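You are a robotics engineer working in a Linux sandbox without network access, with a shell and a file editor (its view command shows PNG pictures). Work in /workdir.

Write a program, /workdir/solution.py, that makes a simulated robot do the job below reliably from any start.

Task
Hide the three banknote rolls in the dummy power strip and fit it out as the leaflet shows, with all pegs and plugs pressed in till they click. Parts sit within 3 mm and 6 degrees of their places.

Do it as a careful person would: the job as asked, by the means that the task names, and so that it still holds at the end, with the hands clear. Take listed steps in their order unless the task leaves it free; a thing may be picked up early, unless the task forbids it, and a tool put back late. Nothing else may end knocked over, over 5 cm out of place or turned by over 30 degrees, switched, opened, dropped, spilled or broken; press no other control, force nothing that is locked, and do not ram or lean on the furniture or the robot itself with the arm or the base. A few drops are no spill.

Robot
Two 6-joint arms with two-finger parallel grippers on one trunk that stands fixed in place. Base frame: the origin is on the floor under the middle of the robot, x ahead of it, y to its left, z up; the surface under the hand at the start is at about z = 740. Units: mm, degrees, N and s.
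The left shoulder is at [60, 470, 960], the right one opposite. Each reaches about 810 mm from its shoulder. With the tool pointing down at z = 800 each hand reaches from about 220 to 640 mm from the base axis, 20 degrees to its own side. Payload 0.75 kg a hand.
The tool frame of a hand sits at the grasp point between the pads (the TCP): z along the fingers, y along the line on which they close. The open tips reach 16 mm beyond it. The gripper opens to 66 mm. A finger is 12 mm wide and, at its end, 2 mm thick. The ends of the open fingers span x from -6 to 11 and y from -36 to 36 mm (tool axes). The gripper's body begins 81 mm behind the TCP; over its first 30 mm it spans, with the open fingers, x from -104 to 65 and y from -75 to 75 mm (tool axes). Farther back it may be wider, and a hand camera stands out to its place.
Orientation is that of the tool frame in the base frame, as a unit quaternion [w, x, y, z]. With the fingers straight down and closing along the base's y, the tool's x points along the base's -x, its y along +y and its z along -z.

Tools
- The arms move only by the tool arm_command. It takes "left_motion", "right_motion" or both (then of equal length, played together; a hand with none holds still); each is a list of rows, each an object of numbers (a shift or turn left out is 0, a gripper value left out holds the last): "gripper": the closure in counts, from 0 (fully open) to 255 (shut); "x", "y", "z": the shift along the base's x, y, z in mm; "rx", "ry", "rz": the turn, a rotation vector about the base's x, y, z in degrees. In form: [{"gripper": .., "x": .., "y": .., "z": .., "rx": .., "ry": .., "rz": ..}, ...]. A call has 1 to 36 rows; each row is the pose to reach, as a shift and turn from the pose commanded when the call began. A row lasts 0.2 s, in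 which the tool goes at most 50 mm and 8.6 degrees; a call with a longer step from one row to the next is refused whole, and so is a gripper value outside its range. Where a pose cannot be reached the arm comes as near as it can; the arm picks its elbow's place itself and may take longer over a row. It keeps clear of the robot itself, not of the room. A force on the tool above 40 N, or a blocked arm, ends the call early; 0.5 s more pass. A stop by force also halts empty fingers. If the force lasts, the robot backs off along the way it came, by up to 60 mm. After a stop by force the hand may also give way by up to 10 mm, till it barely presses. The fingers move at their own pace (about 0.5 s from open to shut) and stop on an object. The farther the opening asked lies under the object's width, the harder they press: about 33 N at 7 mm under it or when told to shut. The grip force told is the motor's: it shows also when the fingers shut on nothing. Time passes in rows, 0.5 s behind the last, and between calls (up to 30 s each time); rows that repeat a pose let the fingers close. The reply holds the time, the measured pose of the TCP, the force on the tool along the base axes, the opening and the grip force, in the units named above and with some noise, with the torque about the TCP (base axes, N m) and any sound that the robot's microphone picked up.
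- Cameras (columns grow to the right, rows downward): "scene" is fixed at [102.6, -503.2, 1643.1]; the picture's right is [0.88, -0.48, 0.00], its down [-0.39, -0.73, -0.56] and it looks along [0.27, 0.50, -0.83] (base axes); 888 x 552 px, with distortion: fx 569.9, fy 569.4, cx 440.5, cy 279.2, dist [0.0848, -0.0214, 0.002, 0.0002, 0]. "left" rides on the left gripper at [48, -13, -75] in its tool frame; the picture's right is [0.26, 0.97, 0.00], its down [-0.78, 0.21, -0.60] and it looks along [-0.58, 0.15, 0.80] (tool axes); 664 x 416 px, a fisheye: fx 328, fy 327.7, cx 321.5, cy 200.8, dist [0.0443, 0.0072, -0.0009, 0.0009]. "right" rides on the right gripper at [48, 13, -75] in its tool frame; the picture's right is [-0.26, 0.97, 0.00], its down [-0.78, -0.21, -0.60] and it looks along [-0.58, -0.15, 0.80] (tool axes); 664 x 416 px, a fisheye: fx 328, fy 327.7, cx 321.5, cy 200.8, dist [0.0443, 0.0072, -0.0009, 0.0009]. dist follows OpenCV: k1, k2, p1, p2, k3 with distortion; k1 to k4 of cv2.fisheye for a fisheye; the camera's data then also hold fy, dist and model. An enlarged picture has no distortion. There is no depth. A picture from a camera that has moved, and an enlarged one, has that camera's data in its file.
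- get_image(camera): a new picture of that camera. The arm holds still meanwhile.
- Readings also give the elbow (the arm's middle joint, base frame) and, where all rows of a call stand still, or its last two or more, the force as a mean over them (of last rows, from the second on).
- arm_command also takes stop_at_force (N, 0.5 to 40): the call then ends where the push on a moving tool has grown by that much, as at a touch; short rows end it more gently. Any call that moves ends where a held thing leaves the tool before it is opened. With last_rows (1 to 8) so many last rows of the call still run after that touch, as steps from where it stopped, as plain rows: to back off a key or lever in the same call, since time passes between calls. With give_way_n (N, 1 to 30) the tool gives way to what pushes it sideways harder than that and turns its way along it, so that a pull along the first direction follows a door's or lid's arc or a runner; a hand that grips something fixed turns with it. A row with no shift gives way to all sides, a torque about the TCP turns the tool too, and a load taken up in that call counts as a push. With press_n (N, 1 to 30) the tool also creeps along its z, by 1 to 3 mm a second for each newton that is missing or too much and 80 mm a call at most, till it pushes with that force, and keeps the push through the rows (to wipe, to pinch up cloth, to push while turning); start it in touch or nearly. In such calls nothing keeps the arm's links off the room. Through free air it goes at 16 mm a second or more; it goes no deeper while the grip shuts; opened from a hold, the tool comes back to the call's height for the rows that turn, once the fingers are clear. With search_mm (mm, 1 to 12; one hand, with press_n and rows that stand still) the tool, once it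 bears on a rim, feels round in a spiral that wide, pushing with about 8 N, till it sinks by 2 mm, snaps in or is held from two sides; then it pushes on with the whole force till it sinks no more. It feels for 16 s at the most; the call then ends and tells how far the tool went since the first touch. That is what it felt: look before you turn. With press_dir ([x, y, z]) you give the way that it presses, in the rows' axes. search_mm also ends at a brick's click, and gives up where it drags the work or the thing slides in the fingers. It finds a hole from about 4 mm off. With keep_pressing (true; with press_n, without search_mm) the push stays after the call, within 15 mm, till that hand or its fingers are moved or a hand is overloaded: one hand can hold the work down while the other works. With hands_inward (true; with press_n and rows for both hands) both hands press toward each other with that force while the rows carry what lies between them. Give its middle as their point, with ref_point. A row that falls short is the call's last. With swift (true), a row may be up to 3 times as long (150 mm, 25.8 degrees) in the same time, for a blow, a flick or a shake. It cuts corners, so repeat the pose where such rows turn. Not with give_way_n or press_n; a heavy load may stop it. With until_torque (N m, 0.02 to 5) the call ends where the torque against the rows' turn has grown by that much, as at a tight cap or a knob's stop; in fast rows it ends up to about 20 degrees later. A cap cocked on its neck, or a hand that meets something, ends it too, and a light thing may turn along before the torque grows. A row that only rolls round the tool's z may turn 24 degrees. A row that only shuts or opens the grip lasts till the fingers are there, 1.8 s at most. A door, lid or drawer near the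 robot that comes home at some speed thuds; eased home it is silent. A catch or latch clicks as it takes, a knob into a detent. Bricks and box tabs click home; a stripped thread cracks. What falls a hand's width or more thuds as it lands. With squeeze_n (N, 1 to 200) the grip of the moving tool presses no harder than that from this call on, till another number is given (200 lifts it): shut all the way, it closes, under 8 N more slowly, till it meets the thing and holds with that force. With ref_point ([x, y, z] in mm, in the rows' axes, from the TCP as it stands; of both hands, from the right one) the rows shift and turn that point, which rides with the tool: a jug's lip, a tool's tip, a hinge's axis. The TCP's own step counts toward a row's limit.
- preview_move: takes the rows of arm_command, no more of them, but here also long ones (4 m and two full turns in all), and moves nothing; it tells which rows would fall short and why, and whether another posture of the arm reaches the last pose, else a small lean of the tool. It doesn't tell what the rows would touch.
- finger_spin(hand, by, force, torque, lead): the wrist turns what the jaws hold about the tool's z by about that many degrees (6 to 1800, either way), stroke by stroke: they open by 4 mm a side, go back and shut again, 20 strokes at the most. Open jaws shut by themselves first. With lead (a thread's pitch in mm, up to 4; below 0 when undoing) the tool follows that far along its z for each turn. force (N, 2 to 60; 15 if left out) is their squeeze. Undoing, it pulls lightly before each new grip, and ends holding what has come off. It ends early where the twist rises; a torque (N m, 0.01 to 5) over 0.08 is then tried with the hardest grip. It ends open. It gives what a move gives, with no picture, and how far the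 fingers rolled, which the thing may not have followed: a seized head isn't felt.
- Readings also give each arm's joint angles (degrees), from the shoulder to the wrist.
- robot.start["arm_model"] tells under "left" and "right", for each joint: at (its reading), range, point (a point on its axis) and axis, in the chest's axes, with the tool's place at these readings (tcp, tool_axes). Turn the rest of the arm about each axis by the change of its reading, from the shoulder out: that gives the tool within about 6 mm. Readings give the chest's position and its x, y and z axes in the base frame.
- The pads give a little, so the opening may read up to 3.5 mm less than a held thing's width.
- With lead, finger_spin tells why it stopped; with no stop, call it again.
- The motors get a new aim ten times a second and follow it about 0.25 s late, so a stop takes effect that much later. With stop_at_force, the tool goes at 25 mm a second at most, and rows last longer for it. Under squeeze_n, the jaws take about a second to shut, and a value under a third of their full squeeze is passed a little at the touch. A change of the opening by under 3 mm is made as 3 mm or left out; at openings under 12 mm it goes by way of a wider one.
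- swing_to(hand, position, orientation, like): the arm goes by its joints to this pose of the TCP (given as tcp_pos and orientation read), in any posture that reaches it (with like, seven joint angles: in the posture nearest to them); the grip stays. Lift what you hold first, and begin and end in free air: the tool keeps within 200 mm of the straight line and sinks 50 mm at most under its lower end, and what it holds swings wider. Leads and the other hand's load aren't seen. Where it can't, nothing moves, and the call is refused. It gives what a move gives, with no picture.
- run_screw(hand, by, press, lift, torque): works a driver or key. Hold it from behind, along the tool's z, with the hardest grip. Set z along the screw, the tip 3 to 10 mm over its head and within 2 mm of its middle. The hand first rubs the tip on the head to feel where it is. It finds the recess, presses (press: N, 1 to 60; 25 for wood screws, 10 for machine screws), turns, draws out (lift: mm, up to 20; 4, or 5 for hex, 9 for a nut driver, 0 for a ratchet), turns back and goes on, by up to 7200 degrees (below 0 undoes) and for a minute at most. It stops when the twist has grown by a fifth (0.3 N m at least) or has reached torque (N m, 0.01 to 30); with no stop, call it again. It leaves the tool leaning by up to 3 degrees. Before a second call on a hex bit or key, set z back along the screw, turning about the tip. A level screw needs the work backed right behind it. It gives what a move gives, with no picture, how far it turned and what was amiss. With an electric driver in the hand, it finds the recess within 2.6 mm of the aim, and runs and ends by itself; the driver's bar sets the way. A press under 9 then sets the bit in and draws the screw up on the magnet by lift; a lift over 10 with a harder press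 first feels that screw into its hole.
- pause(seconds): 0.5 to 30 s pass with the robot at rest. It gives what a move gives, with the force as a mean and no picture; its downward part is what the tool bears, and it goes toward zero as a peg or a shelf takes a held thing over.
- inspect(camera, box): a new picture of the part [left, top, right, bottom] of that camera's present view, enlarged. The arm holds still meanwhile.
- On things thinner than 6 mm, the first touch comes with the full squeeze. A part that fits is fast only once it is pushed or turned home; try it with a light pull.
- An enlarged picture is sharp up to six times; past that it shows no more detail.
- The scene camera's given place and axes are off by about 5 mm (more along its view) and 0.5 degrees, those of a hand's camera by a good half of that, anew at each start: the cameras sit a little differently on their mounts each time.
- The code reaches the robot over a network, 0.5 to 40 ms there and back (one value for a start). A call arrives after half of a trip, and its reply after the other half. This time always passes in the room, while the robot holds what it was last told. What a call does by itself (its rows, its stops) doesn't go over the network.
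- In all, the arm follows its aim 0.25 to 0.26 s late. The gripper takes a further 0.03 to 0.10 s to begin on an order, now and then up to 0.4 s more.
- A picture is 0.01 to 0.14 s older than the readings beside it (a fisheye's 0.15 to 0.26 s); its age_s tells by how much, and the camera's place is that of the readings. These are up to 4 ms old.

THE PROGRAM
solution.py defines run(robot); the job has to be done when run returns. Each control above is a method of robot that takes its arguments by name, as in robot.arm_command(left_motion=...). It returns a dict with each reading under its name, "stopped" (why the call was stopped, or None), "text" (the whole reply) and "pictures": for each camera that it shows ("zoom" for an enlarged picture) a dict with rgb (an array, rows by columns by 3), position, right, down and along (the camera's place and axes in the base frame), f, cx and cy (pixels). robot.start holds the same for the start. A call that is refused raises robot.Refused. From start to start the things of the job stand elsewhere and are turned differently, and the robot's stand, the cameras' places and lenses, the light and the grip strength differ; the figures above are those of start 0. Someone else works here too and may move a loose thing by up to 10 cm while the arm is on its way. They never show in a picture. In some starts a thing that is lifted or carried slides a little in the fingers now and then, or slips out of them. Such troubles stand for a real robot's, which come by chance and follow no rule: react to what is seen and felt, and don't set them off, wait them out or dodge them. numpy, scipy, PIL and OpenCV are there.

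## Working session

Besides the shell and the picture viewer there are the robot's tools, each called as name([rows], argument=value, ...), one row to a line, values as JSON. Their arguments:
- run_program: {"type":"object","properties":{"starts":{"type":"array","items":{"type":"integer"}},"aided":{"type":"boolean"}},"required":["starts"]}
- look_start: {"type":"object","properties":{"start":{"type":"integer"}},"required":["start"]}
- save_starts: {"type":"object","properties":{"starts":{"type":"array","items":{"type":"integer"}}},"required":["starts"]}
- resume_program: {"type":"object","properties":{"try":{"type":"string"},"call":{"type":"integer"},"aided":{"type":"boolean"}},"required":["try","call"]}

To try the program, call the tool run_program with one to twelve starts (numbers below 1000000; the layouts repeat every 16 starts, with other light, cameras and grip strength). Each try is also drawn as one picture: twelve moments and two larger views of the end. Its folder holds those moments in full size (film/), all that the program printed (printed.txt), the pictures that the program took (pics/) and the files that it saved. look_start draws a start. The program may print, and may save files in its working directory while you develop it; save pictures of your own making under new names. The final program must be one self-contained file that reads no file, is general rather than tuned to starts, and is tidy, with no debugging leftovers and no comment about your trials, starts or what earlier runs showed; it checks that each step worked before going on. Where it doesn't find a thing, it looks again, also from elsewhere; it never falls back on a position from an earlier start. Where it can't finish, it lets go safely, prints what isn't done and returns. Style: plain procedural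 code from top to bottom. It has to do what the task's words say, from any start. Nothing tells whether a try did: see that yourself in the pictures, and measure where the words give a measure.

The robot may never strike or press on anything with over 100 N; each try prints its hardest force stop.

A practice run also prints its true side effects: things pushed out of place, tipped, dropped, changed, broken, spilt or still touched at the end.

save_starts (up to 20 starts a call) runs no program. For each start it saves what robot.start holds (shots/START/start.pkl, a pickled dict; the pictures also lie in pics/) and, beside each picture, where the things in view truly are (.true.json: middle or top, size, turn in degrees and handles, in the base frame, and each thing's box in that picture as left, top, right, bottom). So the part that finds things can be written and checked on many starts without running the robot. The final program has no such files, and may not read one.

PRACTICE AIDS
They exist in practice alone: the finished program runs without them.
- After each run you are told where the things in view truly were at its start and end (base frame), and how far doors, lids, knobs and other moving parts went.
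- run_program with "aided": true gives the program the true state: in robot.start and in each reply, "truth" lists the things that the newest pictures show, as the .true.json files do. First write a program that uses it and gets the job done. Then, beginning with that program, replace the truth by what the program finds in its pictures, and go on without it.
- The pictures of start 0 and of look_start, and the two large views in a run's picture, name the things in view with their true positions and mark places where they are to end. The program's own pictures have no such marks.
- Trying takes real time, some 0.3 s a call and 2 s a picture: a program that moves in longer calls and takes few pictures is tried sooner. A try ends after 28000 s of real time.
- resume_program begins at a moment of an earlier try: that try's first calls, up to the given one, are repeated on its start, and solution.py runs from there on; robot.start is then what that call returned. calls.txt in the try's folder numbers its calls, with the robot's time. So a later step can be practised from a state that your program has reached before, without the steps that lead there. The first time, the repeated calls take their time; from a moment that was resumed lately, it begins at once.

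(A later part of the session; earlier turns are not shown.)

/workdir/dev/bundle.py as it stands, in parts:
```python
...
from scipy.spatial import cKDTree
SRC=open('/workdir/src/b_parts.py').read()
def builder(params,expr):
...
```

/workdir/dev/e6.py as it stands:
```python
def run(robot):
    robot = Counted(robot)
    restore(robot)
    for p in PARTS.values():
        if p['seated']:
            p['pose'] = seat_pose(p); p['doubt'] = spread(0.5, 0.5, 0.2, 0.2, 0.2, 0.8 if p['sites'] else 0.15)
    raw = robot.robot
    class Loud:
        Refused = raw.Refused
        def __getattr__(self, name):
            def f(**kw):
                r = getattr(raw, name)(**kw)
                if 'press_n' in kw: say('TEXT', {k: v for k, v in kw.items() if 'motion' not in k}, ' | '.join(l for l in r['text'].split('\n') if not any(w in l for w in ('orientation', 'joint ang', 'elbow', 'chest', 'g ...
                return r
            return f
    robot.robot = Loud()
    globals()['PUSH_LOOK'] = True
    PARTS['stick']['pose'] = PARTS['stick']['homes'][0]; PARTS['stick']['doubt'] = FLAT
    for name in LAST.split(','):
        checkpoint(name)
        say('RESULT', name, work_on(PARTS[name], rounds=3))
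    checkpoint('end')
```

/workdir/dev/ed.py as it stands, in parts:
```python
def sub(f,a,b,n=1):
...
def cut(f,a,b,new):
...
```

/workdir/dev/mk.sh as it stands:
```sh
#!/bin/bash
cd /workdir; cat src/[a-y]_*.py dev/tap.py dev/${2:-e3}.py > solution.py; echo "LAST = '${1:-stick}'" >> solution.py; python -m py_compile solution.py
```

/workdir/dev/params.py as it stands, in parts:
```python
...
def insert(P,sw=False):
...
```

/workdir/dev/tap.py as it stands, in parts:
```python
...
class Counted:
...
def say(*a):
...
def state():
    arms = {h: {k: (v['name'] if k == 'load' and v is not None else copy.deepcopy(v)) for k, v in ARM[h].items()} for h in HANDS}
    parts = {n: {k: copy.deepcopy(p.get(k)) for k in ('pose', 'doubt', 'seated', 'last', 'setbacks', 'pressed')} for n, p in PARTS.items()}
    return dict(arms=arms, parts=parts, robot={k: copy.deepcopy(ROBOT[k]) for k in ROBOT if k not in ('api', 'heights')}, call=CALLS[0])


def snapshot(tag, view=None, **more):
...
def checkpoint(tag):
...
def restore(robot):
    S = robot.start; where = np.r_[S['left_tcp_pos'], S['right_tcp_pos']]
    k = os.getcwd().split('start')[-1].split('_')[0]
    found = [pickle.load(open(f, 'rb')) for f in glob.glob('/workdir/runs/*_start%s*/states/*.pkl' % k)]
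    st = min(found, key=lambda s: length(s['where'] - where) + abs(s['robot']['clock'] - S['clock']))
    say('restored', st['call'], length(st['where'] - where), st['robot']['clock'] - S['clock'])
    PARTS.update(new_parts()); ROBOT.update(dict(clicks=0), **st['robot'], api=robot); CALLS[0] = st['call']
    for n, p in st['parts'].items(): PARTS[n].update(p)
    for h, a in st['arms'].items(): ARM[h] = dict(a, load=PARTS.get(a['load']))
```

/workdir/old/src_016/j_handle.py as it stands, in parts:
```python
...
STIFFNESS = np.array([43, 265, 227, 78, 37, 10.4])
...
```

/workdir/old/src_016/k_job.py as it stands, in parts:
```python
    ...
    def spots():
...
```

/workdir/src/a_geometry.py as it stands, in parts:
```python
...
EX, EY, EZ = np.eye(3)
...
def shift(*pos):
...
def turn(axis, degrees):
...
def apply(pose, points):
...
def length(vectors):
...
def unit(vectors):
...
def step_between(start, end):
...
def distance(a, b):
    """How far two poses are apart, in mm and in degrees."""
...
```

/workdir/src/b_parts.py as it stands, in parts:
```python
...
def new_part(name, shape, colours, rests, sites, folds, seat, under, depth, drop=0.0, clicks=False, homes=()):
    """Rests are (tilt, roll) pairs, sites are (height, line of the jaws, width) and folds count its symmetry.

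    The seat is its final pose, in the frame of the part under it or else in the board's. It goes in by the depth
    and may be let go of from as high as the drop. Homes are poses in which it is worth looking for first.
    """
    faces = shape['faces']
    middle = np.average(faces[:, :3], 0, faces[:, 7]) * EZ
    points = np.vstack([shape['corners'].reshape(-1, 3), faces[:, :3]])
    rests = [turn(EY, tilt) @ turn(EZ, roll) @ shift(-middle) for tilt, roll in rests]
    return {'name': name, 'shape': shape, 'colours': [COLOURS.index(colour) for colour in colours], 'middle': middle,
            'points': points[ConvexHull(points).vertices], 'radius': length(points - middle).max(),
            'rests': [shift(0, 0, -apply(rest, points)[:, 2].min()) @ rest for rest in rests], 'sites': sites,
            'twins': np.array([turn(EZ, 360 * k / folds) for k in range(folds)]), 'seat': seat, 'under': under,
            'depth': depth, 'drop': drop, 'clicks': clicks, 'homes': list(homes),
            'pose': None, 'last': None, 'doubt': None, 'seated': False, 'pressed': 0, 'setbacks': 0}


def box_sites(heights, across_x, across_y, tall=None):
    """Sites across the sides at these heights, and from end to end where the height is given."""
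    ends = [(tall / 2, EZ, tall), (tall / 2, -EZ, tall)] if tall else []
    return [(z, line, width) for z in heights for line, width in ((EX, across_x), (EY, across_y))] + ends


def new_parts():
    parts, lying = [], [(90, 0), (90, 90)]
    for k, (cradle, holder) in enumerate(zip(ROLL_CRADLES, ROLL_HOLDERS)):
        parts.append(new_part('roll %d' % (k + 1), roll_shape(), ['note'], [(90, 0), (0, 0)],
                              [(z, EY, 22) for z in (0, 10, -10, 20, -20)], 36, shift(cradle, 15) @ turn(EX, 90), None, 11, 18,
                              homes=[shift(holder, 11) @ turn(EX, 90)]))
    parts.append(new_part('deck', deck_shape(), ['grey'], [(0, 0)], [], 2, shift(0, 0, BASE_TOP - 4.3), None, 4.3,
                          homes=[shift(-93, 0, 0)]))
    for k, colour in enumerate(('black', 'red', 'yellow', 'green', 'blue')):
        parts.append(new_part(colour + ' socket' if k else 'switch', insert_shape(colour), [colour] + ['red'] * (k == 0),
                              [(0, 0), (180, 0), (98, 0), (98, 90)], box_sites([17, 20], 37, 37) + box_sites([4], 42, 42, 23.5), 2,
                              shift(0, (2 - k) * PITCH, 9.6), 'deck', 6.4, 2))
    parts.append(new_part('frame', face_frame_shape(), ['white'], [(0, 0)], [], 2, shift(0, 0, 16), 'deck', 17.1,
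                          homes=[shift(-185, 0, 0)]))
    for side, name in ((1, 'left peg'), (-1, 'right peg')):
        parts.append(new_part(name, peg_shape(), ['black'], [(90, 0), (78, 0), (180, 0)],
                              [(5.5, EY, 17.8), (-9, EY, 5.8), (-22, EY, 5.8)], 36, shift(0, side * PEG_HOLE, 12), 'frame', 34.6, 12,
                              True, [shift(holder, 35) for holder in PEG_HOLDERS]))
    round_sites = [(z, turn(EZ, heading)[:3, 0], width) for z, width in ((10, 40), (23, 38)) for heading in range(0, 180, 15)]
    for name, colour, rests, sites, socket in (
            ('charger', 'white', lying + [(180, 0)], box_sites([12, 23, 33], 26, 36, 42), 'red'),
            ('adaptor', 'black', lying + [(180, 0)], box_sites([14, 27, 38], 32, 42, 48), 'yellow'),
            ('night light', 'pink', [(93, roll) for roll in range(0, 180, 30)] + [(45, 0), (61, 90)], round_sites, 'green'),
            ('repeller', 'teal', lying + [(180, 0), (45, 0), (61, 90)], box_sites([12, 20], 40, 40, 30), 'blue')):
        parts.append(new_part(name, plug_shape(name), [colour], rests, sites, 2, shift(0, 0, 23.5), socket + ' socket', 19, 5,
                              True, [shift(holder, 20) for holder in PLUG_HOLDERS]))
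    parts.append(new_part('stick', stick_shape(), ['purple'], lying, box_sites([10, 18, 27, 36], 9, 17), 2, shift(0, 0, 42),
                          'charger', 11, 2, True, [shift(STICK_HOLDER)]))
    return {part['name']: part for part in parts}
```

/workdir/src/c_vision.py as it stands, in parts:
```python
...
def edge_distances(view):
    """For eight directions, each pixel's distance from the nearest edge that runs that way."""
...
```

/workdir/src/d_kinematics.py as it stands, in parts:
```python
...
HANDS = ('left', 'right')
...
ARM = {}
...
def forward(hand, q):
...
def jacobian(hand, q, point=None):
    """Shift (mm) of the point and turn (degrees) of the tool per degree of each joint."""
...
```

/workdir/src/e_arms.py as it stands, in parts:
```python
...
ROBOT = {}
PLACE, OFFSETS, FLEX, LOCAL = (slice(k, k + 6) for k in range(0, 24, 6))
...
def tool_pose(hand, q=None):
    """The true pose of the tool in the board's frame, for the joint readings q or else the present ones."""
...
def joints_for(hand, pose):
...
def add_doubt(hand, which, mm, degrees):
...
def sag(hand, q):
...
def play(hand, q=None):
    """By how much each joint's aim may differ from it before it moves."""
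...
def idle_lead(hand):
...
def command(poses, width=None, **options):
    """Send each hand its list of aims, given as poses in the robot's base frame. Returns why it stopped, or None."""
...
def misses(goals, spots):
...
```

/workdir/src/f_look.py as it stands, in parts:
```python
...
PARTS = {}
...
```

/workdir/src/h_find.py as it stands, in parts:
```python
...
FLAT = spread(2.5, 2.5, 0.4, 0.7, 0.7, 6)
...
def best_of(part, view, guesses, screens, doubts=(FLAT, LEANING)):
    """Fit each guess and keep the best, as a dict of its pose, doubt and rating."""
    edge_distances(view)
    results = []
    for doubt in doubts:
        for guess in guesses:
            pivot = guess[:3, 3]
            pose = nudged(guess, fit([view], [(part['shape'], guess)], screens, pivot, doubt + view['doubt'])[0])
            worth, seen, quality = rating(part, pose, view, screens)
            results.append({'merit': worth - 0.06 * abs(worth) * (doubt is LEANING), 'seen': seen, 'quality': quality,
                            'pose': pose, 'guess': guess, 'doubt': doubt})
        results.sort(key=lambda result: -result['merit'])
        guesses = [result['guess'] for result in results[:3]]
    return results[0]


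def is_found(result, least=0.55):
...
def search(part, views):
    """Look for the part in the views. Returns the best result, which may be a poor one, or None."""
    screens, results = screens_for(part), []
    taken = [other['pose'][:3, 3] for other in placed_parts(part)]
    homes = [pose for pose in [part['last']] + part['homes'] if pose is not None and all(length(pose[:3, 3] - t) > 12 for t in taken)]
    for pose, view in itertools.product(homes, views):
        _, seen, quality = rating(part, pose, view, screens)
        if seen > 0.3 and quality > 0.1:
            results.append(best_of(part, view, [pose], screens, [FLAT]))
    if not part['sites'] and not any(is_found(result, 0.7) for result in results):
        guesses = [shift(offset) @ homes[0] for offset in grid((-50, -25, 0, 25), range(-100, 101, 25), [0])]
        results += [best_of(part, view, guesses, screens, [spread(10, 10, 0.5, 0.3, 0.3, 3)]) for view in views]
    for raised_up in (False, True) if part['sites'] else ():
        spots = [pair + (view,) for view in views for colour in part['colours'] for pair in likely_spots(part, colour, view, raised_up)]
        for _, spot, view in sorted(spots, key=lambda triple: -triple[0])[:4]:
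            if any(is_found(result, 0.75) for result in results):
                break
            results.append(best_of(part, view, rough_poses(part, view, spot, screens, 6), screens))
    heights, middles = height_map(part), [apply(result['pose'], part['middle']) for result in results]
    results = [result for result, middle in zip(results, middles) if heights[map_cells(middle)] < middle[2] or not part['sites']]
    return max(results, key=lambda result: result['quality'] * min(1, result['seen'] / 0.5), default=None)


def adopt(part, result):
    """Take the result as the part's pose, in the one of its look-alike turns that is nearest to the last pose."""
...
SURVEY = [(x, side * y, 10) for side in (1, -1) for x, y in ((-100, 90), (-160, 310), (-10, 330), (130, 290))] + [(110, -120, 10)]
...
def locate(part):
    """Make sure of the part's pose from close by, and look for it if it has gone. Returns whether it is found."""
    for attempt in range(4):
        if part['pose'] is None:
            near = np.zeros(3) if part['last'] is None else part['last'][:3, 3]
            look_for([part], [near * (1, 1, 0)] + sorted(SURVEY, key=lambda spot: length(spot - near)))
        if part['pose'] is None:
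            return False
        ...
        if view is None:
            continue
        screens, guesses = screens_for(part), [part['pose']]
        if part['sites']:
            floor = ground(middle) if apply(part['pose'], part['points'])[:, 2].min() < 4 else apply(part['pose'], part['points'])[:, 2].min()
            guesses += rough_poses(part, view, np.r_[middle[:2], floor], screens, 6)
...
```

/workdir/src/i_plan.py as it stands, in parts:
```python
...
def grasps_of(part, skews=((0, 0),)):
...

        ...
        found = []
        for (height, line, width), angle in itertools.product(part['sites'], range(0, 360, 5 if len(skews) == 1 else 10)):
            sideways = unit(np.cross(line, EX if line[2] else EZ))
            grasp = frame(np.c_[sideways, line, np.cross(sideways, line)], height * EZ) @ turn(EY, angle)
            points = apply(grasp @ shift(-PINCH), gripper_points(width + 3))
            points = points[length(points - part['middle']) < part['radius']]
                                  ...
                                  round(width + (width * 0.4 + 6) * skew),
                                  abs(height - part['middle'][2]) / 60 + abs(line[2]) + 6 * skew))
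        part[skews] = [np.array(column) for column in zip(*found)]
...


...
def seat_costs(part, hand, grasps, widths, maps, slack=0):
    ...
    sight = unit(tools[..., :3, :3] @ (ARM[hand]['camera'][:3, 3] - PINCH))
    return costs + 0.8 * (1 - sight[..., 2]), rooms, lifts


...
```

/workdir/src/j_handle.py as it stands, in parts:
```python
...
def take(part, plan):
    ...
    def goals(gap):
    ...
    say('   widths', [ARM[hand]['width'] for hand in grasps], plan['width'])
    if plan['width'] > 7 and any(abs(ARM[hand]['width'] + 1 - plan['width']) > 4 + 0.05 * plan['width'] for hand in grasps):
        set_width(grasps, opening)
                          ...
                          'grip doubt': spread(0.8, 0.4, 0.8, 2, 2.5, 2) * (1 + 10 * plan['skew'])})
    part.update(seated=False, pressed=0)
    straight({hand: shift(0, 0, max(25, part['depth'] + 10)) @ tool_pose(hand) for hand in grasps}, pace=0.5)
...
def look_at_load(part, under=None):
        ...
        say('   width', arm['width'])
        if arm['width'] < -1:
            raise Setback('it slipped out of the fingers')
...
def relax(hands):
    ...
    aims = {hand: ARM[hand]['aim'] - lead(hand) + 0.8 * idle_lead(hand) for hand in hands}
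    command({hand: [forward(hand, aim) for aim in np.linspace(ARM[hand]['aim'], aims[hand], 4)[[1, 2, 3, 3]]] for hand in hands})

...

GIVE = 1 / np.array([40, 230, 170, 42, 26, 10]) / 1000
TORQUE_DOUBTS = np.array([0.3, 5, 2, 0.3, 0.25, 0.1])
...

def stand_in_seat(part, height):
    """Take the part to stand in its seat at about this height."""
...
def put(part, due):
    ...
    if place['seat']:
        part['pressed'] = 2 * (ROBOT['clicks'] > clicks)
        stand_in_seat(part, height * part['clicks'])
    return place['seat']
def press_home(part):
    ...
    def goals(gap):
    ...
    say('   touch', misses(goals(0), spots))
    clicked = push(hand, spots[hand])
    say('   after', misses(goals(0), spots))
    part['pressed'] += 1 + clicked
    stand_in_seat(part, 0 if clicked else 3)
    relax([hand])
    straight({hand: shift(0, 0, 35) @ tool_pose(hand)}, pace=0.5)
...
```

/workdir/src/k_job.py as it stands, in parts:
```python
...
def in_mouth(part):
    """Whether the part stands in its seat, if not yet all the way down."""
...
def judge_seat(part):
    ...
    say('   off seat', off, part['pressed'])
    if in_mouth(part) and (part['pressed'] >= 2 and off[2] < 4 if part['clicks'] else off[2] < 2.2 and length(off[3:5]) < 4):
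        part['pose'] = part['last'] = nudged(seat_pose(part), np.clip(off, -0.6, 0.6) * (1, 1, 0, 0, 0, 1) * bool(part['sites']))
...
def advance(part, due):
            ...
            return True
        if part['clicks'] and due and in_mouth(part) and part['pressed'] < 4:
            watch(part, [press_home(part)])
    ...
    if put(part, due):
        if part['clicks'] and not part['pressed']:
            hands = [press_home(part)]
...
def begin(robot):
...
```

View /workdir/dev/v.png

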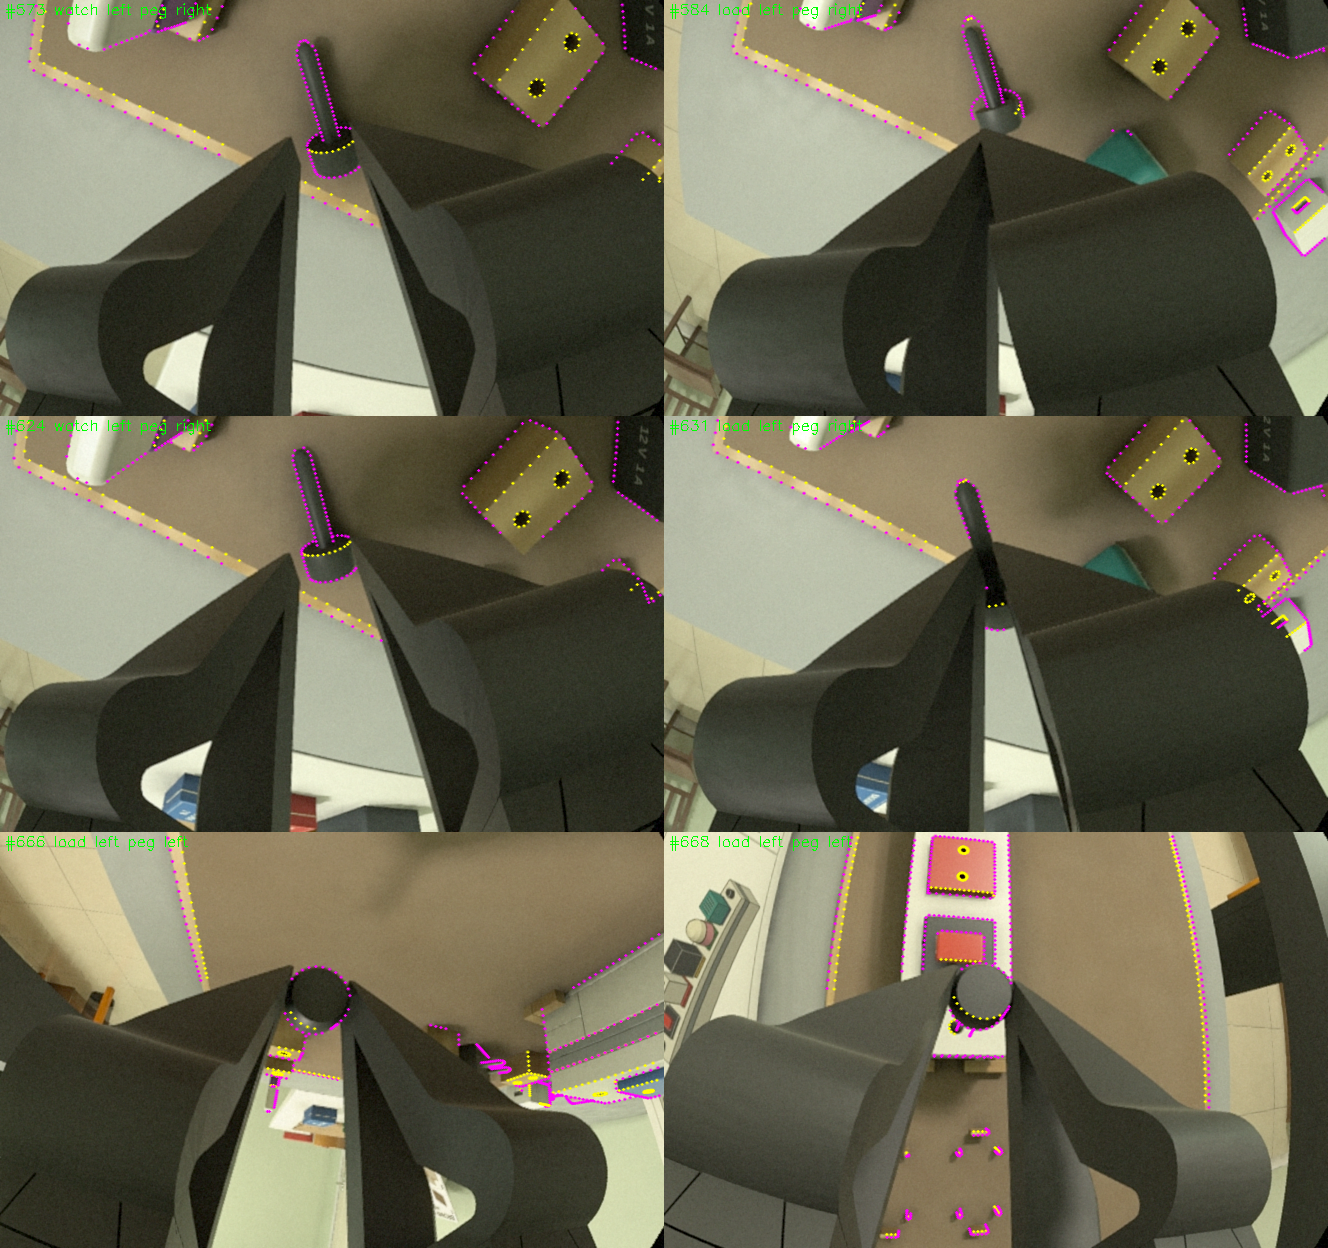

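```bash
cd /workdir; cp src/*.py old/; cat dev/ed.py; cat > /tmp/ed1.py <<'EOF'
import sys; sys.path.insert(0,'/workdir/dev')
from ed import *
B='src/b_parts.py'; I='src/i_plan.py'; J='src/j_handle.py'; K='src/k_job.py'; H='src/h_find.py'; E='src/e_arms.py'
sub(B,'sites are (height, line of the jaws, width) and folds','sites are (height, line of the jaws, width, extra depth) and folds')
sub(B,"ends = [(tall / 2, EZ, tall), (tall / 2, -EZ, tall)] if tall else []","ends = [(tall / 2, EZ, tall, 0), (tall / 2, -EZ, tall, 0)] if tall else []")
sub(B,"return [(z, line, width) for z in heights","return [(z, line, width, 0) for z in heights")
sub(B,"[(z, EY, 22) for z in","[(z, EY, 22, 0) for z in")
sub(B,"[(5.5, EY, 17.8), (-9, EY, 5.8), (-22, EY, 5.8)]","[(5.5, EY, 17.8, 0), (5.5, EY, 17.8, 2.5), (-10, EY, 5.8, 3.2)]")
sub(B,"[(z, turn(EZ, heading)[:3, 0], width) for z, width","[(z, turn(EZ, heading)[:3, 0], width, 0) for z, width")
sub(I,"for (height, line, width), angle in","for (height, line, width, bite), angle in")
sub(I,"height * EZ) @ turn(EY, angle)\n","height * EZ) @ turn(EY, angle) @ shift(0, 0, bite)\n")
sub(I,"+ abs(line[2]) + 6 * skew))","+ abs(line[2]) + 6 * skew - bite / 10))")
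sub(I,"    return costs + 0.8 * (1 - sight[..., 2]), rooms, lifts","    tip_hidden = np.maximum(0, sight[..., 2] - 0.9) * part['name'].endswith('peg')\n    return costs + 0.8 * (1 - sight[..., 2]) + 15 * tip_hidden, rooms, lifts")
sub(J,"    if plan['width'] > 7 and any(abs(ARM[hand]['width'] + 1 - plan['width']) > 4 + 0.05 * plan['width'] for hand in grasps):",
      "    if any(abs(ARM[hand]['width'] + 1 - plan['width']) > 3 + 0.08 * plan['width'] for hand in grasps):")
sub(J,"        if arm['width'] < -1:","        if arm['width'] < 2:")
cut(J,"GIVE = 1 / np","def stand_in_seat",'''STIFFNESS = np.radians([40, 230, 170, 42, 26, 10]) * 1000


def push(hand, goal, tip, forces):
    """Push straight down with the tip, with one force after another, until something clicks. Returns whether it did.

    Each joint's aim is set as far ahead as the joint gives under that force.
    """
    clicks, aim = ROBOT['clicks'], ARM[hand]['aim']
    for force in forces:
        q = joints_for(hand, shift(0, 0, misses({hand: goal}, {hand: tip})[0, 2]) @ goal)
        give = -force * np.degrees(jacobian(hand, q, apply(forward(hand, q), tip))[2]) / STIFFNESS
        before, aim = aim, q + sag(hand, q) + give + np.clip(2 * give + idle_lead(hand), -play(hand), play(hand))
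        count = 1 + int(max(distance(forward(hand, before), forward(hand, aim)) / (45, 8)))
        stopped = command({hand: [forward(hand, p) for p in np.vstack([np.linspace(before, aim, count + 1)[1:], aim, aim, aim])]})
        say('   push', force, count, stopped and stopped[:60], 'read', ARM[hand]['wrench'] * [1, 1, 1, .001, .001, .001], 'off', misses({hand: goal}, {hand: tip}), step_between(goal, tool_pose(hand))[3:], ROBOT['clicks'] - clicks)
        if stopped or ROBOT['clicks'] > clicks:
            break
    for side in HANDS:
        add_doubt(side, PLACE, 1, 0.1)
    return ROBOT['clicks'] > clicks


''')
sub(J,"    clicked = push(hand, spots[hand])\n","    clicked = push(hand, goals(0)[hand], spots[hand], (10, 20, 42) if part['pressed'] else (8, 16, 23, 30, 40))\n")
sub(J,"    part['pressed'] += 1 + clicked\n","    part['pressed'] += 1\n    part['clicked'] |= clicked\n")
sub(J,"        part['pressed'] = 2 * (ROBOT['clicks'] > clicks)\n","        part['clicked'] = ROBOT['clicks'] > clicks\n")
sub(J,"    part.update(seated=False, pressed=0)","    part.update(seated=False, pressed=0, clicked=False)")
sub(B,"'pressed': 0,","'pressed': 0, 'clicked': False,")
sub(J,'''    command({hand: [forward(hand, aim) for aim in np.linspace(ARM[hand]['aim'], aims[hand], 4)[[1, 2, 3, 3]]] for hand in hands})''',
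'''    command({hand: [forward(hand, aim) for aim in np.linspace(ARM[hand]['aim'], aims[hand], 5)[[1, 2, 3, 4, 4]]] for hand in hands})''')
sub(K,"    if in_mouth(part) and (part['pressed'] >= 2 and off[2] < 4 if part['clicks'] else off[2] < 2.2 and length(off[3:5]) < 4):",
"""    home = part['clicked'] and off[2] < 4 or part['pressed'] >= 3 and off[2] < 1.5
    if in_mouth(part) and (home if part['clicks'] else off[2] < 2.2 and length(off[3:5]) < 4):""")
sub(K,"        if part['clicks'] and not part['pressed']:","        if part['clicks'] and not part['clicked']:")
sub(K,"and part['pressed'] < 4:","and part['pressed'] < 5:")
sub(H,'''        if part['sites']:
            floor =''','''        if part['sites'] and not (in_mouth(part) and is_found(best_of(part, view, guesses, screens), 0.7)):
            floor =''')
sub(H,"            results.append(best_of(part, view, [pose], screens, [FLAT]))","            results.append(best_of(part, view, [pose], screens))")
sub(H,"    edge_distances(view)\n    results = []\n    for doubt in doubts:","    edge_distances(view)\n    results = []\n    for doubt in doubts[:2 if part['sites'] else 1]:")
sub('dev/tap.py',"'setbacks', 'pressed')","'setbacks', 'pressed', 'clicked')")
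sub('dev/tap.py',"    for n, p in st['parts'].items(): PARTS[n].update(p)","    for n, p in st['parts'].items(): PARTS[n].update({k: v for k, v in p.items() if v is not None or k != 'clicked'})")
EOF
python /tmp/ed1.py; cat >> dev/tap.py <<'EOF'


_look_at = look_at
NOW = ['']


def look_at(point, gap, *a, **k):
    view = _look_at(point, gap, *a, **k)
    if view is not None:
        snapshot('at', view, hand=view['camera'], name='at ' + NOW[0], point=point, gap=gap)
    return view
EOF
cat > dev/e7.py <<'EOF'


def run(robot):
    robot = Counted(robot)
    begin(robot)
    NOW[0] = 'survey'
    views = [look_at(np.array(spot, float), 150) for spot in SURVEY]
    views = [v for v in views if v]
    order = ['deck', 'frame', 'roll 1', 'roll 2', 'roll 3', 'stick', 'yellow socket', 'green socket', 'blue socket', 'repeller', 'night light', 'red socket', 'adaptor', 'switch', 'left peg', 'right peg', 'charger']
    for name in order:
        result = search(PARTS[name], views)
        say(name, result and (result['quality'], result['seen'], result['pose'][:3, 3]), time.process_time())
        if is_found(result):
            adopt(PARTS[name], result)
    snapshot('survey')
    for name in order[4:]:
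        NOW[0] = name
        part = PARTS[name]
        if part['pose'] is not None:
            middle, axis = apply(part['pose'], part['middle']), part['pose'][:3, 2]
            look_at(middle, 75, unit(EZ - 0.6 * axis * (1, 1, 0)))
    checkpoint('end')
EOF
dev/mk.sh 'adaptor,night light,repeller,stick,right peg' e6; sed -i 's/rounds=3/rounds=6/; s/PUSH_LOOK.*= True/X = 1/' dev/e6.py; sed -i "s/globals()\['X = 1/pass/" dev/e6.py; grep -n "pass" dev/e6.py; dev/mk.sh 'adaptor,night light,repeller,stick,right peg' e6; grep "===" runs/019_start1/log.txt
```

```text
def sub(f,a,b,n=1):
    f='/workdir/'+f; s=open(f).read(); assert a in s,(f,a); open(f,'w').write(s.replace(a,b) if n==0 else s.replace(a,b,n))
def cut(f,a,b,new):
    f='/workdir/'+f; s=open(f).read(); i=s.index(a); j=s.index(b,i) if b else len(s); open(f,'w').write(s[:i]+new+s[j:])
19:    pass
=== #541 left peg clock 849.4 cpu 0.54
=== #669 charger clock 1117.7 cpu 40.59
=== #769 adaptor clock 1285.5 cpu 49.09
=== #863 end clock 1445.9 cpu 56.17
```

resume_program(try="019_start1", call=769, aided=true)

```text
start 1: the program ran to its end; ended at 2348 s after 575 calls; force stops 8, the hardest at 46 N; side effects: none; picture: runs/020_start1/film.png
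truly, at the start (base frame, mm): blue banknote roll middle [568.0, 295.0, 759.0], turned 0.0 degrees; blue banknote roll middle [508.0, 295.0, 759.0], turned 0.0 degrees; blue banknote roll middle [448.0, 295.0, 759.0], turned 0.0 degrees; socket deck middle [435.0, 50.0, 756.0], turned -90.0 degrees; switch insert middle [379.0, 258.0, 762.0], turned -140.0 degrees; red socket insert middle [430.0, 447.0, 760.0], turned 122.0 degrees; yellow socket insert middle [526.0, 404.0, 760.0], turned 122.0 degrees; green socket insert middle [324.0, 381.0, 760.0], turned -32.0 degrees; blue socket insert middle [395.0, 375.0, 760.0], turned 81.0 degrees; face frame middle [343.0, 50.0, 754.0], turned -90.0 degrees; locking peg middle [345.0, -233.0, 757.0], turned 116.0 degrees; locking peg middle [412.0, -331.0, 757.0], turned -136.0 degrees; phone charger middle [664.0, -281.0, 753.0], turned -97.0 degrees; mains adaptor middle [506.0, -205.0, 764.0], turned -35.0 degrees; night light middle [589.0, -151.0, 768.0], turned -11.0 degrees; mosquito repeller middle [491.0, -341.0, 768.0], turned -82.0 degrees
truly, at the end (base frame, mm): socket deck middle [528.0, 51.0, 782.0], turned -90.0 degrees; switch insert middle [527.0, 159.0, 797.0], turned 90.0 degrees; red socket insert middle [527.0, 105.0, 795.0], turned -90.0 degrees; yellow socket insert middle [527.0, 51.0, 795.0], turned -90.0 degrees; green socket insert middle [528.0, -4.0, 795.0], turned 90.0 degrees; blue socket insert middle [527.0, -58.0, 795.0], turned 90.0 degrees; face frame middle [528.0, 50.0, 796.0], turned -90.0 degrees; locking peg middle [347.0, -232.0, 757.0], turned 116.0 degrees; locking peg middle [260.0, 374.0, 746.0], turned -85.0 degrees; phone charger middle [425.0, 106.0, 761.0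], turned 88.0 degrees; mains adaptor middle [527.0, 51.0, 822.0], turned 90.0 degrees; night light middle [528.0, -3.0, 819.0], turned -90.0 degrees; mosquito repeller middle [527.0, -59.0, 814.0], turned -90.0 degrees; usb lamp middle [530.0, 93.0, 835.0], turned -91.0 degrees; brown parts board middle [453.0, 50.0, 761.0], turned -90.0 degrees; dummy power strip middle [527.0, 50.0, 763.0], turned -90.0 degrees
repeller: it is not where it was
stick: it is not where it was
stick: it is not to be seen
stick: it is not to be seen
stick: it is not to be seen
stick: it is not to be seen
right peg: there is no way to take it
right peg: there is no way to take it
right peg: there is no way to take it
right peg: there is no way to take it
right peg: there is no way to take it
right peg: there is no way to take it
```

```bash
cd /workdir; grep -v "  over\|innov\|  width " runs/020_start1/log.txt | cut -c1-230 | head -220
```

```text
restored 769 0.52 -0.1
=== #770 adaptor clock 1286.7 cpu 0.74
adaptor 0 1286.7
   off seat [ -13.38 -243.31  -42.99   42.63  -82.52   42.56] 0
   plan 4.35 4 42 [('right', ([-0.1 , -0.14, -0.98]))] [ -13.38 -243.31   15.81]
   there adaptor 0.98 0.91
   there adaptor 0.98 0.97
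   miss 0.2 [([ 0.01, -0.21, -0.38,  0.3 , -0.45, -0.53])]
   widths [41.0] 42
   place False 8 0.0 3.83
adaptor 1 1345.1
   off seat [-151.36 -119.97  -43.09  -23.8   -87.85  -23.38] 0
   plan 2.21 8 42 [('left', ([ 0.56, -0.33, -0.76]))] [-151.36 -119.97   15.71]
   there adaptor 0.85 0.98
   there adaptor 0.96 0.99
   miss 0.7 [([-0.23,  0.3 ,  1.75, -0.18, -0.31,  0.32])]
   widths [41.0] 42
   place True 2 1.43 1.69
   settle 0 0.18 [0. 0.]
   thumb left -20.0 315.0 0.1
   there adaptor 0.9 0.98
   stands [ 0.16  0.1   5.63  0.5  -0.48  0.23]
   touch [[ 0.27 -0.19  1.29]]
   push 8 1 None read [ 13.35 -12.58  17.5    0.02  -0.15   0.04] off [[-1.58  3.51 -1.76]] [ 0.66  0.83 -0.22] 0
      #856 arm_command stopped in row 4 (left hand): the force on the tool passed its limit at 40 N (the readings are from after the stop); the commanded pose is now the measured one []
   push 16 1 stopped in row 4 (left hand): the force on the tool passed i read [ 18.62 -15.93  25.5   -0.18  -0.3    0.05] off [[-5.34  6.48 -1.55]] [ 1.06  1.5  -0.04] 0
   after [[-5.34  6.48 -1.55]]
   there adaptor 0.8 0.42
   off seat [ 0.95  0.78  2.24 -0.34  0.68  0.02] 1
adaptor 2 1439.3
   off seat [ 0.48  2.25  0.26 -3.21 -0.23 -0.03] 1
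   thumb left -20.0 315.0 0.11
   there adaptor 0.87 1.03
   stands [ 0.53  1.86  1.81 -3.98  0.16  0.32]
   touch [[ 0.9  -0.05  1.69]]
   push 10 1 None read [ 17.45 -15.31  19.3   -0.02   0.09  -0.03] off [[-5.81  1.74  0.91]] [0.83 0.83 0.2 ] 0
      #872 arm_command stopped in row 3 (left hand): the force on the tool passed its limit at 40 N (the readings are from after the stop); the commanded pose is now the measured one []
   push 20 1 stopped in row 3 (left hand): the force on the tool passed i read [ 19.71 -19.51  28.16  -0.11  -0.25   0.03] off [[-7.65  3.12  2.2 ]] [1.01 1.14 0.01] 0
   after [[-7.65  3.12  2.2 ]]
   there adaptor 0.71 0.56
   off seat [ 0.68  0.93  1.99 -0.9   0.68  0.12] 2
adaptor 3 1468.3
   off seat [ 0.11  3.23  1.6  -1.11  0.59  0.71] 2
   thumb left -20.0 315.0 0.1
   there adaptor 0.96 0.86
   stands [ 0.59  2.45  1.95 -1.58  0.42  1.08]
   touch [[ 0.4  -0.32  1.19]]
   push 10 1 None read [-7.85  5.73 13.91 -0.22 -0.34  0.  ] off [[-6.88  2.93  0.84]] [0.59 0.98 0.14] 0
      #889 arm_command stopped in row 4 (left hand): the force on the tool passed its limit at 40 N (the readings are from after the stop); the commanded pose is now the measured one []
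   push 20 1 stopped in row 4 (left hand): the force on the tool passed i read [ 6.88 -7.8  28.16 -0.22 -0.32  0.05] off [[-8.11  3.55  1.89]] [0.79 1.32 0.04] 0
   after [[-8.11  3.55  1.89]]
   there adaptor 0.77 0.62
   off seat [ 0.63  1.05  3.42 -1.24  1.17  0.05] 3
adaptor 4 1498.6
   off seat [ 3.57  0.75  1.27 -4.39 -4.75  0.43] 3
   plan 0.78 8 32 [('left', ([ 0.08, -0.41, -0.91]))] [ 3.57  0.76 60.07]
   there adaptor 0.98 1.0
   there adaptor 0.98 1.05
   miss 0.2 [([-0.14,  0.08, -0.37,  0.17, -0.05,  0.31])]
   widths [32.1] 32
   place True 8 0.0 0.31
   settle 0 0.83 [0. 0.]
   thumb left -20.0 315.0 0.09
   there adaptor 0.91 1.01
   stands [ 0.6   0.07  0.61 -0.81  0.81 -0.18]
   touch [[ 0.39 -0.19  0.81]]
      #942 arm_command None ['heard: snap']
   push 8 1 None read [ 15.31 -13.76  16.36   0.16   0.09   0.05] off [[-3.41  2.19 -0.53]] [0.61 0.45 0.05] 1
   after [[-3.41  2.19 -0.53]]
   there adaptor 0.79 0.99
   off seat [ 0.22  0.57 -0.   -1.42  0.5   0.2 ] 1
RESULT adaptor True
=== #947 night light clock 1577.7 cpu 11.24
night light 0 1577.7
   off seat [  58.44 -157.23  -40.28  -89.     10.59   -8.76] 0
   plan 3.62 8 40 [('right', ([ 0.06,  0.35, -0.94]))] [  58.44 -211.23   18.52]
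   there night light 0.93 0.84
   there night light 0.94 0.91
   miss 0.37 [([-0.25, -0.26,  0.66, -0.  , -0.56, -0.2 ])]
   widths [38.3] 40
   place False 8 0.0 3.07
night light 1 1634.3
   off seat [-115.23 -134.34  -35.67  -85.76  -51.16   43.24] 0
   plan 1.5 8 38 [('right', ([ 0.69, -0.37, -0.62]))] [-115.23 -188.34   23.13]
   there night light 0.39 0.99
   there night light 0.81 0.98
   miss 0.33 [([-0.26,  0.02, -0.72,  0.02, -0.19,  0.04])]
   widths [35.6] 38
   place True 8 0.0 0.73
   settle 0 0.38 [-0. -0.]
   thumb left -25.0 315.0 0.29
   there night light 0.79 0.83
   stands [ 0.22  0.53  8.84 -0.15  0.19 -0.01]
   touch [[ 0.24  0.26 -0.32]]
   push 8 1 None read [ 17.88 -18.08  15.8    0.15   0.28   0.02] off [[-4.63  4.26 -5.98]] [1.08 1.21 0.08] 0
   push 16 1 None read [ 17.14 -17.86  24.33  -0.24  -0.28   0.  ] off [[-6.29  4.98 -6.73]] [1.18 1.63 0.36] 0
      #1035 arm_command stopped in row 2 (left hand): the force on the tool passed its limit at 40 N (the readings are from after the stop); the commanded pose is now the measured one []
   push 23 1 stopped in row 2 (left hand): the force on the tool passed i read [-4.1   4.3  -0.2   0.29  0.19 -0.01] off [[-6.53  7.92 -8.79]] [1.58 1.7  0.26] 0
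   after [[-6.53  7.92 -8.79]]
   there night light 0.43 0.48
   off seat [ 0.56  0.93  2.28 -0.72  0.42  0.01] 1
night light 2 1735.0
   off seat [ 1.3   1.18  2.5  -1.04  0.17  1.34] 1
   thumb left -25.0 315.0 0.31
   there night light 0.74 0.78
   stands [ 1.43  1.45  2.45 -1.07  0.14  1.04]
   touch [[ 0.5  -0.86  2.53]]
   push 10 2 None read [ 2.21 -3.7  13.96 -0.28 -0.36  0.06] off [[-5.03  4.18 -1.83]] [ 0.96  1.07 -0.1 ] 0
   push 20 1 None read [ 1.2  -2.41 26.71 -0.47 -0.35  0.  ] off [[-8.43  6.81 -2.28]] [1.85 1.87 0.21] 0
      #1052 arm_command stopped in row 2 (left hand): the force on the tool passed its limit at 46 N (the readings are from after the stop); the commanded pose is now the measured one ['heard: snap']
   push 42 2 stopped in row 2 (left hand): the force on the tool passed i read [-13.    11.9   -0.8    0.33   0.22  -0.04] off [[-10.48   8.43  -2.68]] [ 2.29  2.08 -0.06] 1
   after [[-10.48   8.43  -2.68]]
   there night light 0.42 0.66
   off seat [ 0.46  0.49  0.9  -0.38  0.37  0.01] 2
RESULT night light True
=== #1057 repeller clock 1767.0 cpu 21.41
repeller 0 1767.0
   off seat [ -37.54 -287.05  -40.72  -87.96    8.4    -8.38] 0
   plan 1.26 8 40 [('right', ([-0.12, -0.61, -0.79]))] [ -37.54 -395.05   18.08]
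   there repeller 0.48 0.89
   there repeller 0.81 0.81
   miss 0.31 [([ 0.06, -0.29,  0.46,  0.2 , -0.16,  0.12])]
   widths [38.9] 40
   place True 8 0.0 0.75
   settle 0 0.33 [ 0. -0.]
   thumb right -20.0 45.0 0.11
   there repeller 0.87 0.78
   stands [-0.05  1.3   8.27 -0.42  0.1   0.55]
   touch [[ 0.39  0.16 -3.1 ]]
   push 8 1 None read [15.77 13.25 15.91 -0.22  0.29  0.  ] off [[ -2.97  -6.62 -11.81]] [-1.38  1.11 -0.01] 0
   push 16 1 None read [18.2  14.49 27.37 -0.19  0.29  0.05] off [[ -3.73  -6.49 -13.04]] [-1.29  1.14  0.05] 0
      #1114 arm_command stopped in row 3 (right hand): the force on the tool passed its limit at 40 N (the readings are from after the stop); the commanded pose is now the measured one []
   push 23 1 stopped in row 3 (right hand): the force on the tool passed  read [16.31 13.09 32.61  0.02  0.09 -0.05] off [[ -3.76  -6.69 -12.85]] [-1.3   1.23 -0.08] 0
   after [[ -3.76  -6.69 -12.85]]
   there repeller 0.78 0.57
   off seat [ 1.34 -1.18  6.87  0.6   0.71  0.04] 1
repeller 1 1864.3
   off seat [-0.75 -1.43  6.9   0.67  0.67 -0.25] 1
   thumb right -20.0 45.0 0.11
   there repeller 0.92 0.27
   SETBACK it is not where it was
repeller 2 1876.7
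   off seat [-1.45 -2.21  0.93  0.25  0.42 -0.16] 1
   thumb right -20.0 45.0 0.11
   there repeller 0.93 0.74
   stands [-1.53 -2.25  1.02  0.26  0.53 -0.11]
   touch [[-0.22 -0.21 -0.14]]
   push 10 1 None read [15.15 13.91 18.84 -0.1   0.34  0.07] off [[-4.77 -3.01 -6.81]] [-0.97  1.11  0.13] 0
      #1136 arm_command stopped in row 3 (right hand): the force on the tool passed its limit at 40 N (the readings are from after the stop); the commanded pose is now the measured one []
   push 20 1 stopped in row 3 (right hand): the force on the tool passed  read [17.21 15.84 28.64  0.31 -0.26 -0.01] off [[-4.97 -3.03 -6.38]] [-0.86  1.05  0.17] 0
   after [[-4.97 -3.03 -6.38]]
   there repeller 0.83 0.54
   off seat [ 0.99 -0.95  4.59  0.64  0.46  0.33] 2
repeller 3 1915.2
   off seat [ 0.81 -2.62 -1.07 -0.38 -7.35  0.63] 2
   thumb right -20.0 45.0 0.11
   there repeller 0.85 0.78
   stands [ 1.29 -2.44  0.16  1.15 -6.02  0.11]
   touch [[-0.82 -0.25 -2.01]]
   push 10 1 None read [19.17 17.44 23.3  -0.2   0.28  0.06] off [[-3.07 -1.54 -5.63]] [-0.43  0.3   0.19] 0
      #1148 arm_command stopped in row 2 (right hand): the force on the tool passed its limit at 40 N (the readings are from after the stop); the commanded pose is now the measured one []
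   push 20 1 stopped in row 2 (right hand): the force on the tool passed  read [-1.3  -0.8   1.4   0.    0.09  0.02] off [[-3.12 -1.53 -5.32]] [-0.26  0.26  0.12] 0
   after [[-3.12 -1.53 -5.32]]
   there repeller 0.75 0.52
   off seat [-0.32 -0.23  0.76  0.13 -0.14 -0.73] 3
RESULT repeller True
=== #1153 stick clock 1939.8 cpu 26.79
stick 0 1939.8
   off seat [-169.71 -418.93  -87.51    0.54   -0.14   -0.48] 0
   plan 3.82 8 9 [('right', ([-0.  , -0.64, -0.77]))] [-169.71 -364.93   13.29]
   there stick 0.42 0.89
   there stick 0.44 0.92
   miss 0.53 [([-0.45, -0.34, -0.23,  0.5 ,  0.33,  0.29])]
   widths [8.1] 9
   place False 8 0.0 3.49
stick 1 1990.6
   off seat [-153.72 -173.85  -90.12  -80.67  -47.4    45.21] 0
   plan 1.23 8 9 [('left', ([ 0.51, -0.28, -0.82]))] [-153.72 -119.85   10.68]
   there stick 0.51 0.95
   there stick 0.62 0.94
   miss 0.53 [([ 0.07,  0.53, -0.08,  0.03,  0.12, -0.12])]
   widths [8.1] 9
   place True 8 0.0 0.79
   settle 0 0.18 [0. 0.]
   thumb left -10.0 315.0 0.11
   there stick 0.67 -0.24
   SETBACK it is not where it was
stick 2 2062.1
   SETBACK it is not to be seen
stick 3 2120.6
   SETBACK it is not to be seen
stick 4 2181.7
   SETBACK it is not to be seen
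stick 5 2243.1
   SETBACK it is not to be seen
RESULT stick False
=== #1321 right peg clock 2307.3 cpu 52.6
right peg 0 2307.3
   off seat [-170.75 -129.03  -44.81  -34.25   83.58    3.59] 0
   SETBACK there is no way to take it
right peg 1 2310.3
   off seat [-170.75 -128.92  -44.85  -34.22   83.52    3.56] 0
   SETBACK there is no way to take it
right peg 2 2317.6
   off seat [-170.72 -129.02  -44.86  -34.23   83.77    3.47] 0
   SETBACK there is no way to take it
right peg 3 2324.5
   off seat [-170.72 -128.79  -44.88  -34.4    83.36    3.8 ] 0
   SETBACK there is no way to take it
right peg 4 2331.5
   off seat [-170.66 -128.88  -44.88  -34.42   83.5     3.74] 0
   SETBACK there is no way to take it
right peg 5 2338.4
   off seat [-170.64 -128.82  -44.87  -34.48   83.54    3.81] 0
   SETBACK there is no way to take it
RESULT right peg False
=== #1344 end clock 2348.1 cpu 62.98
```

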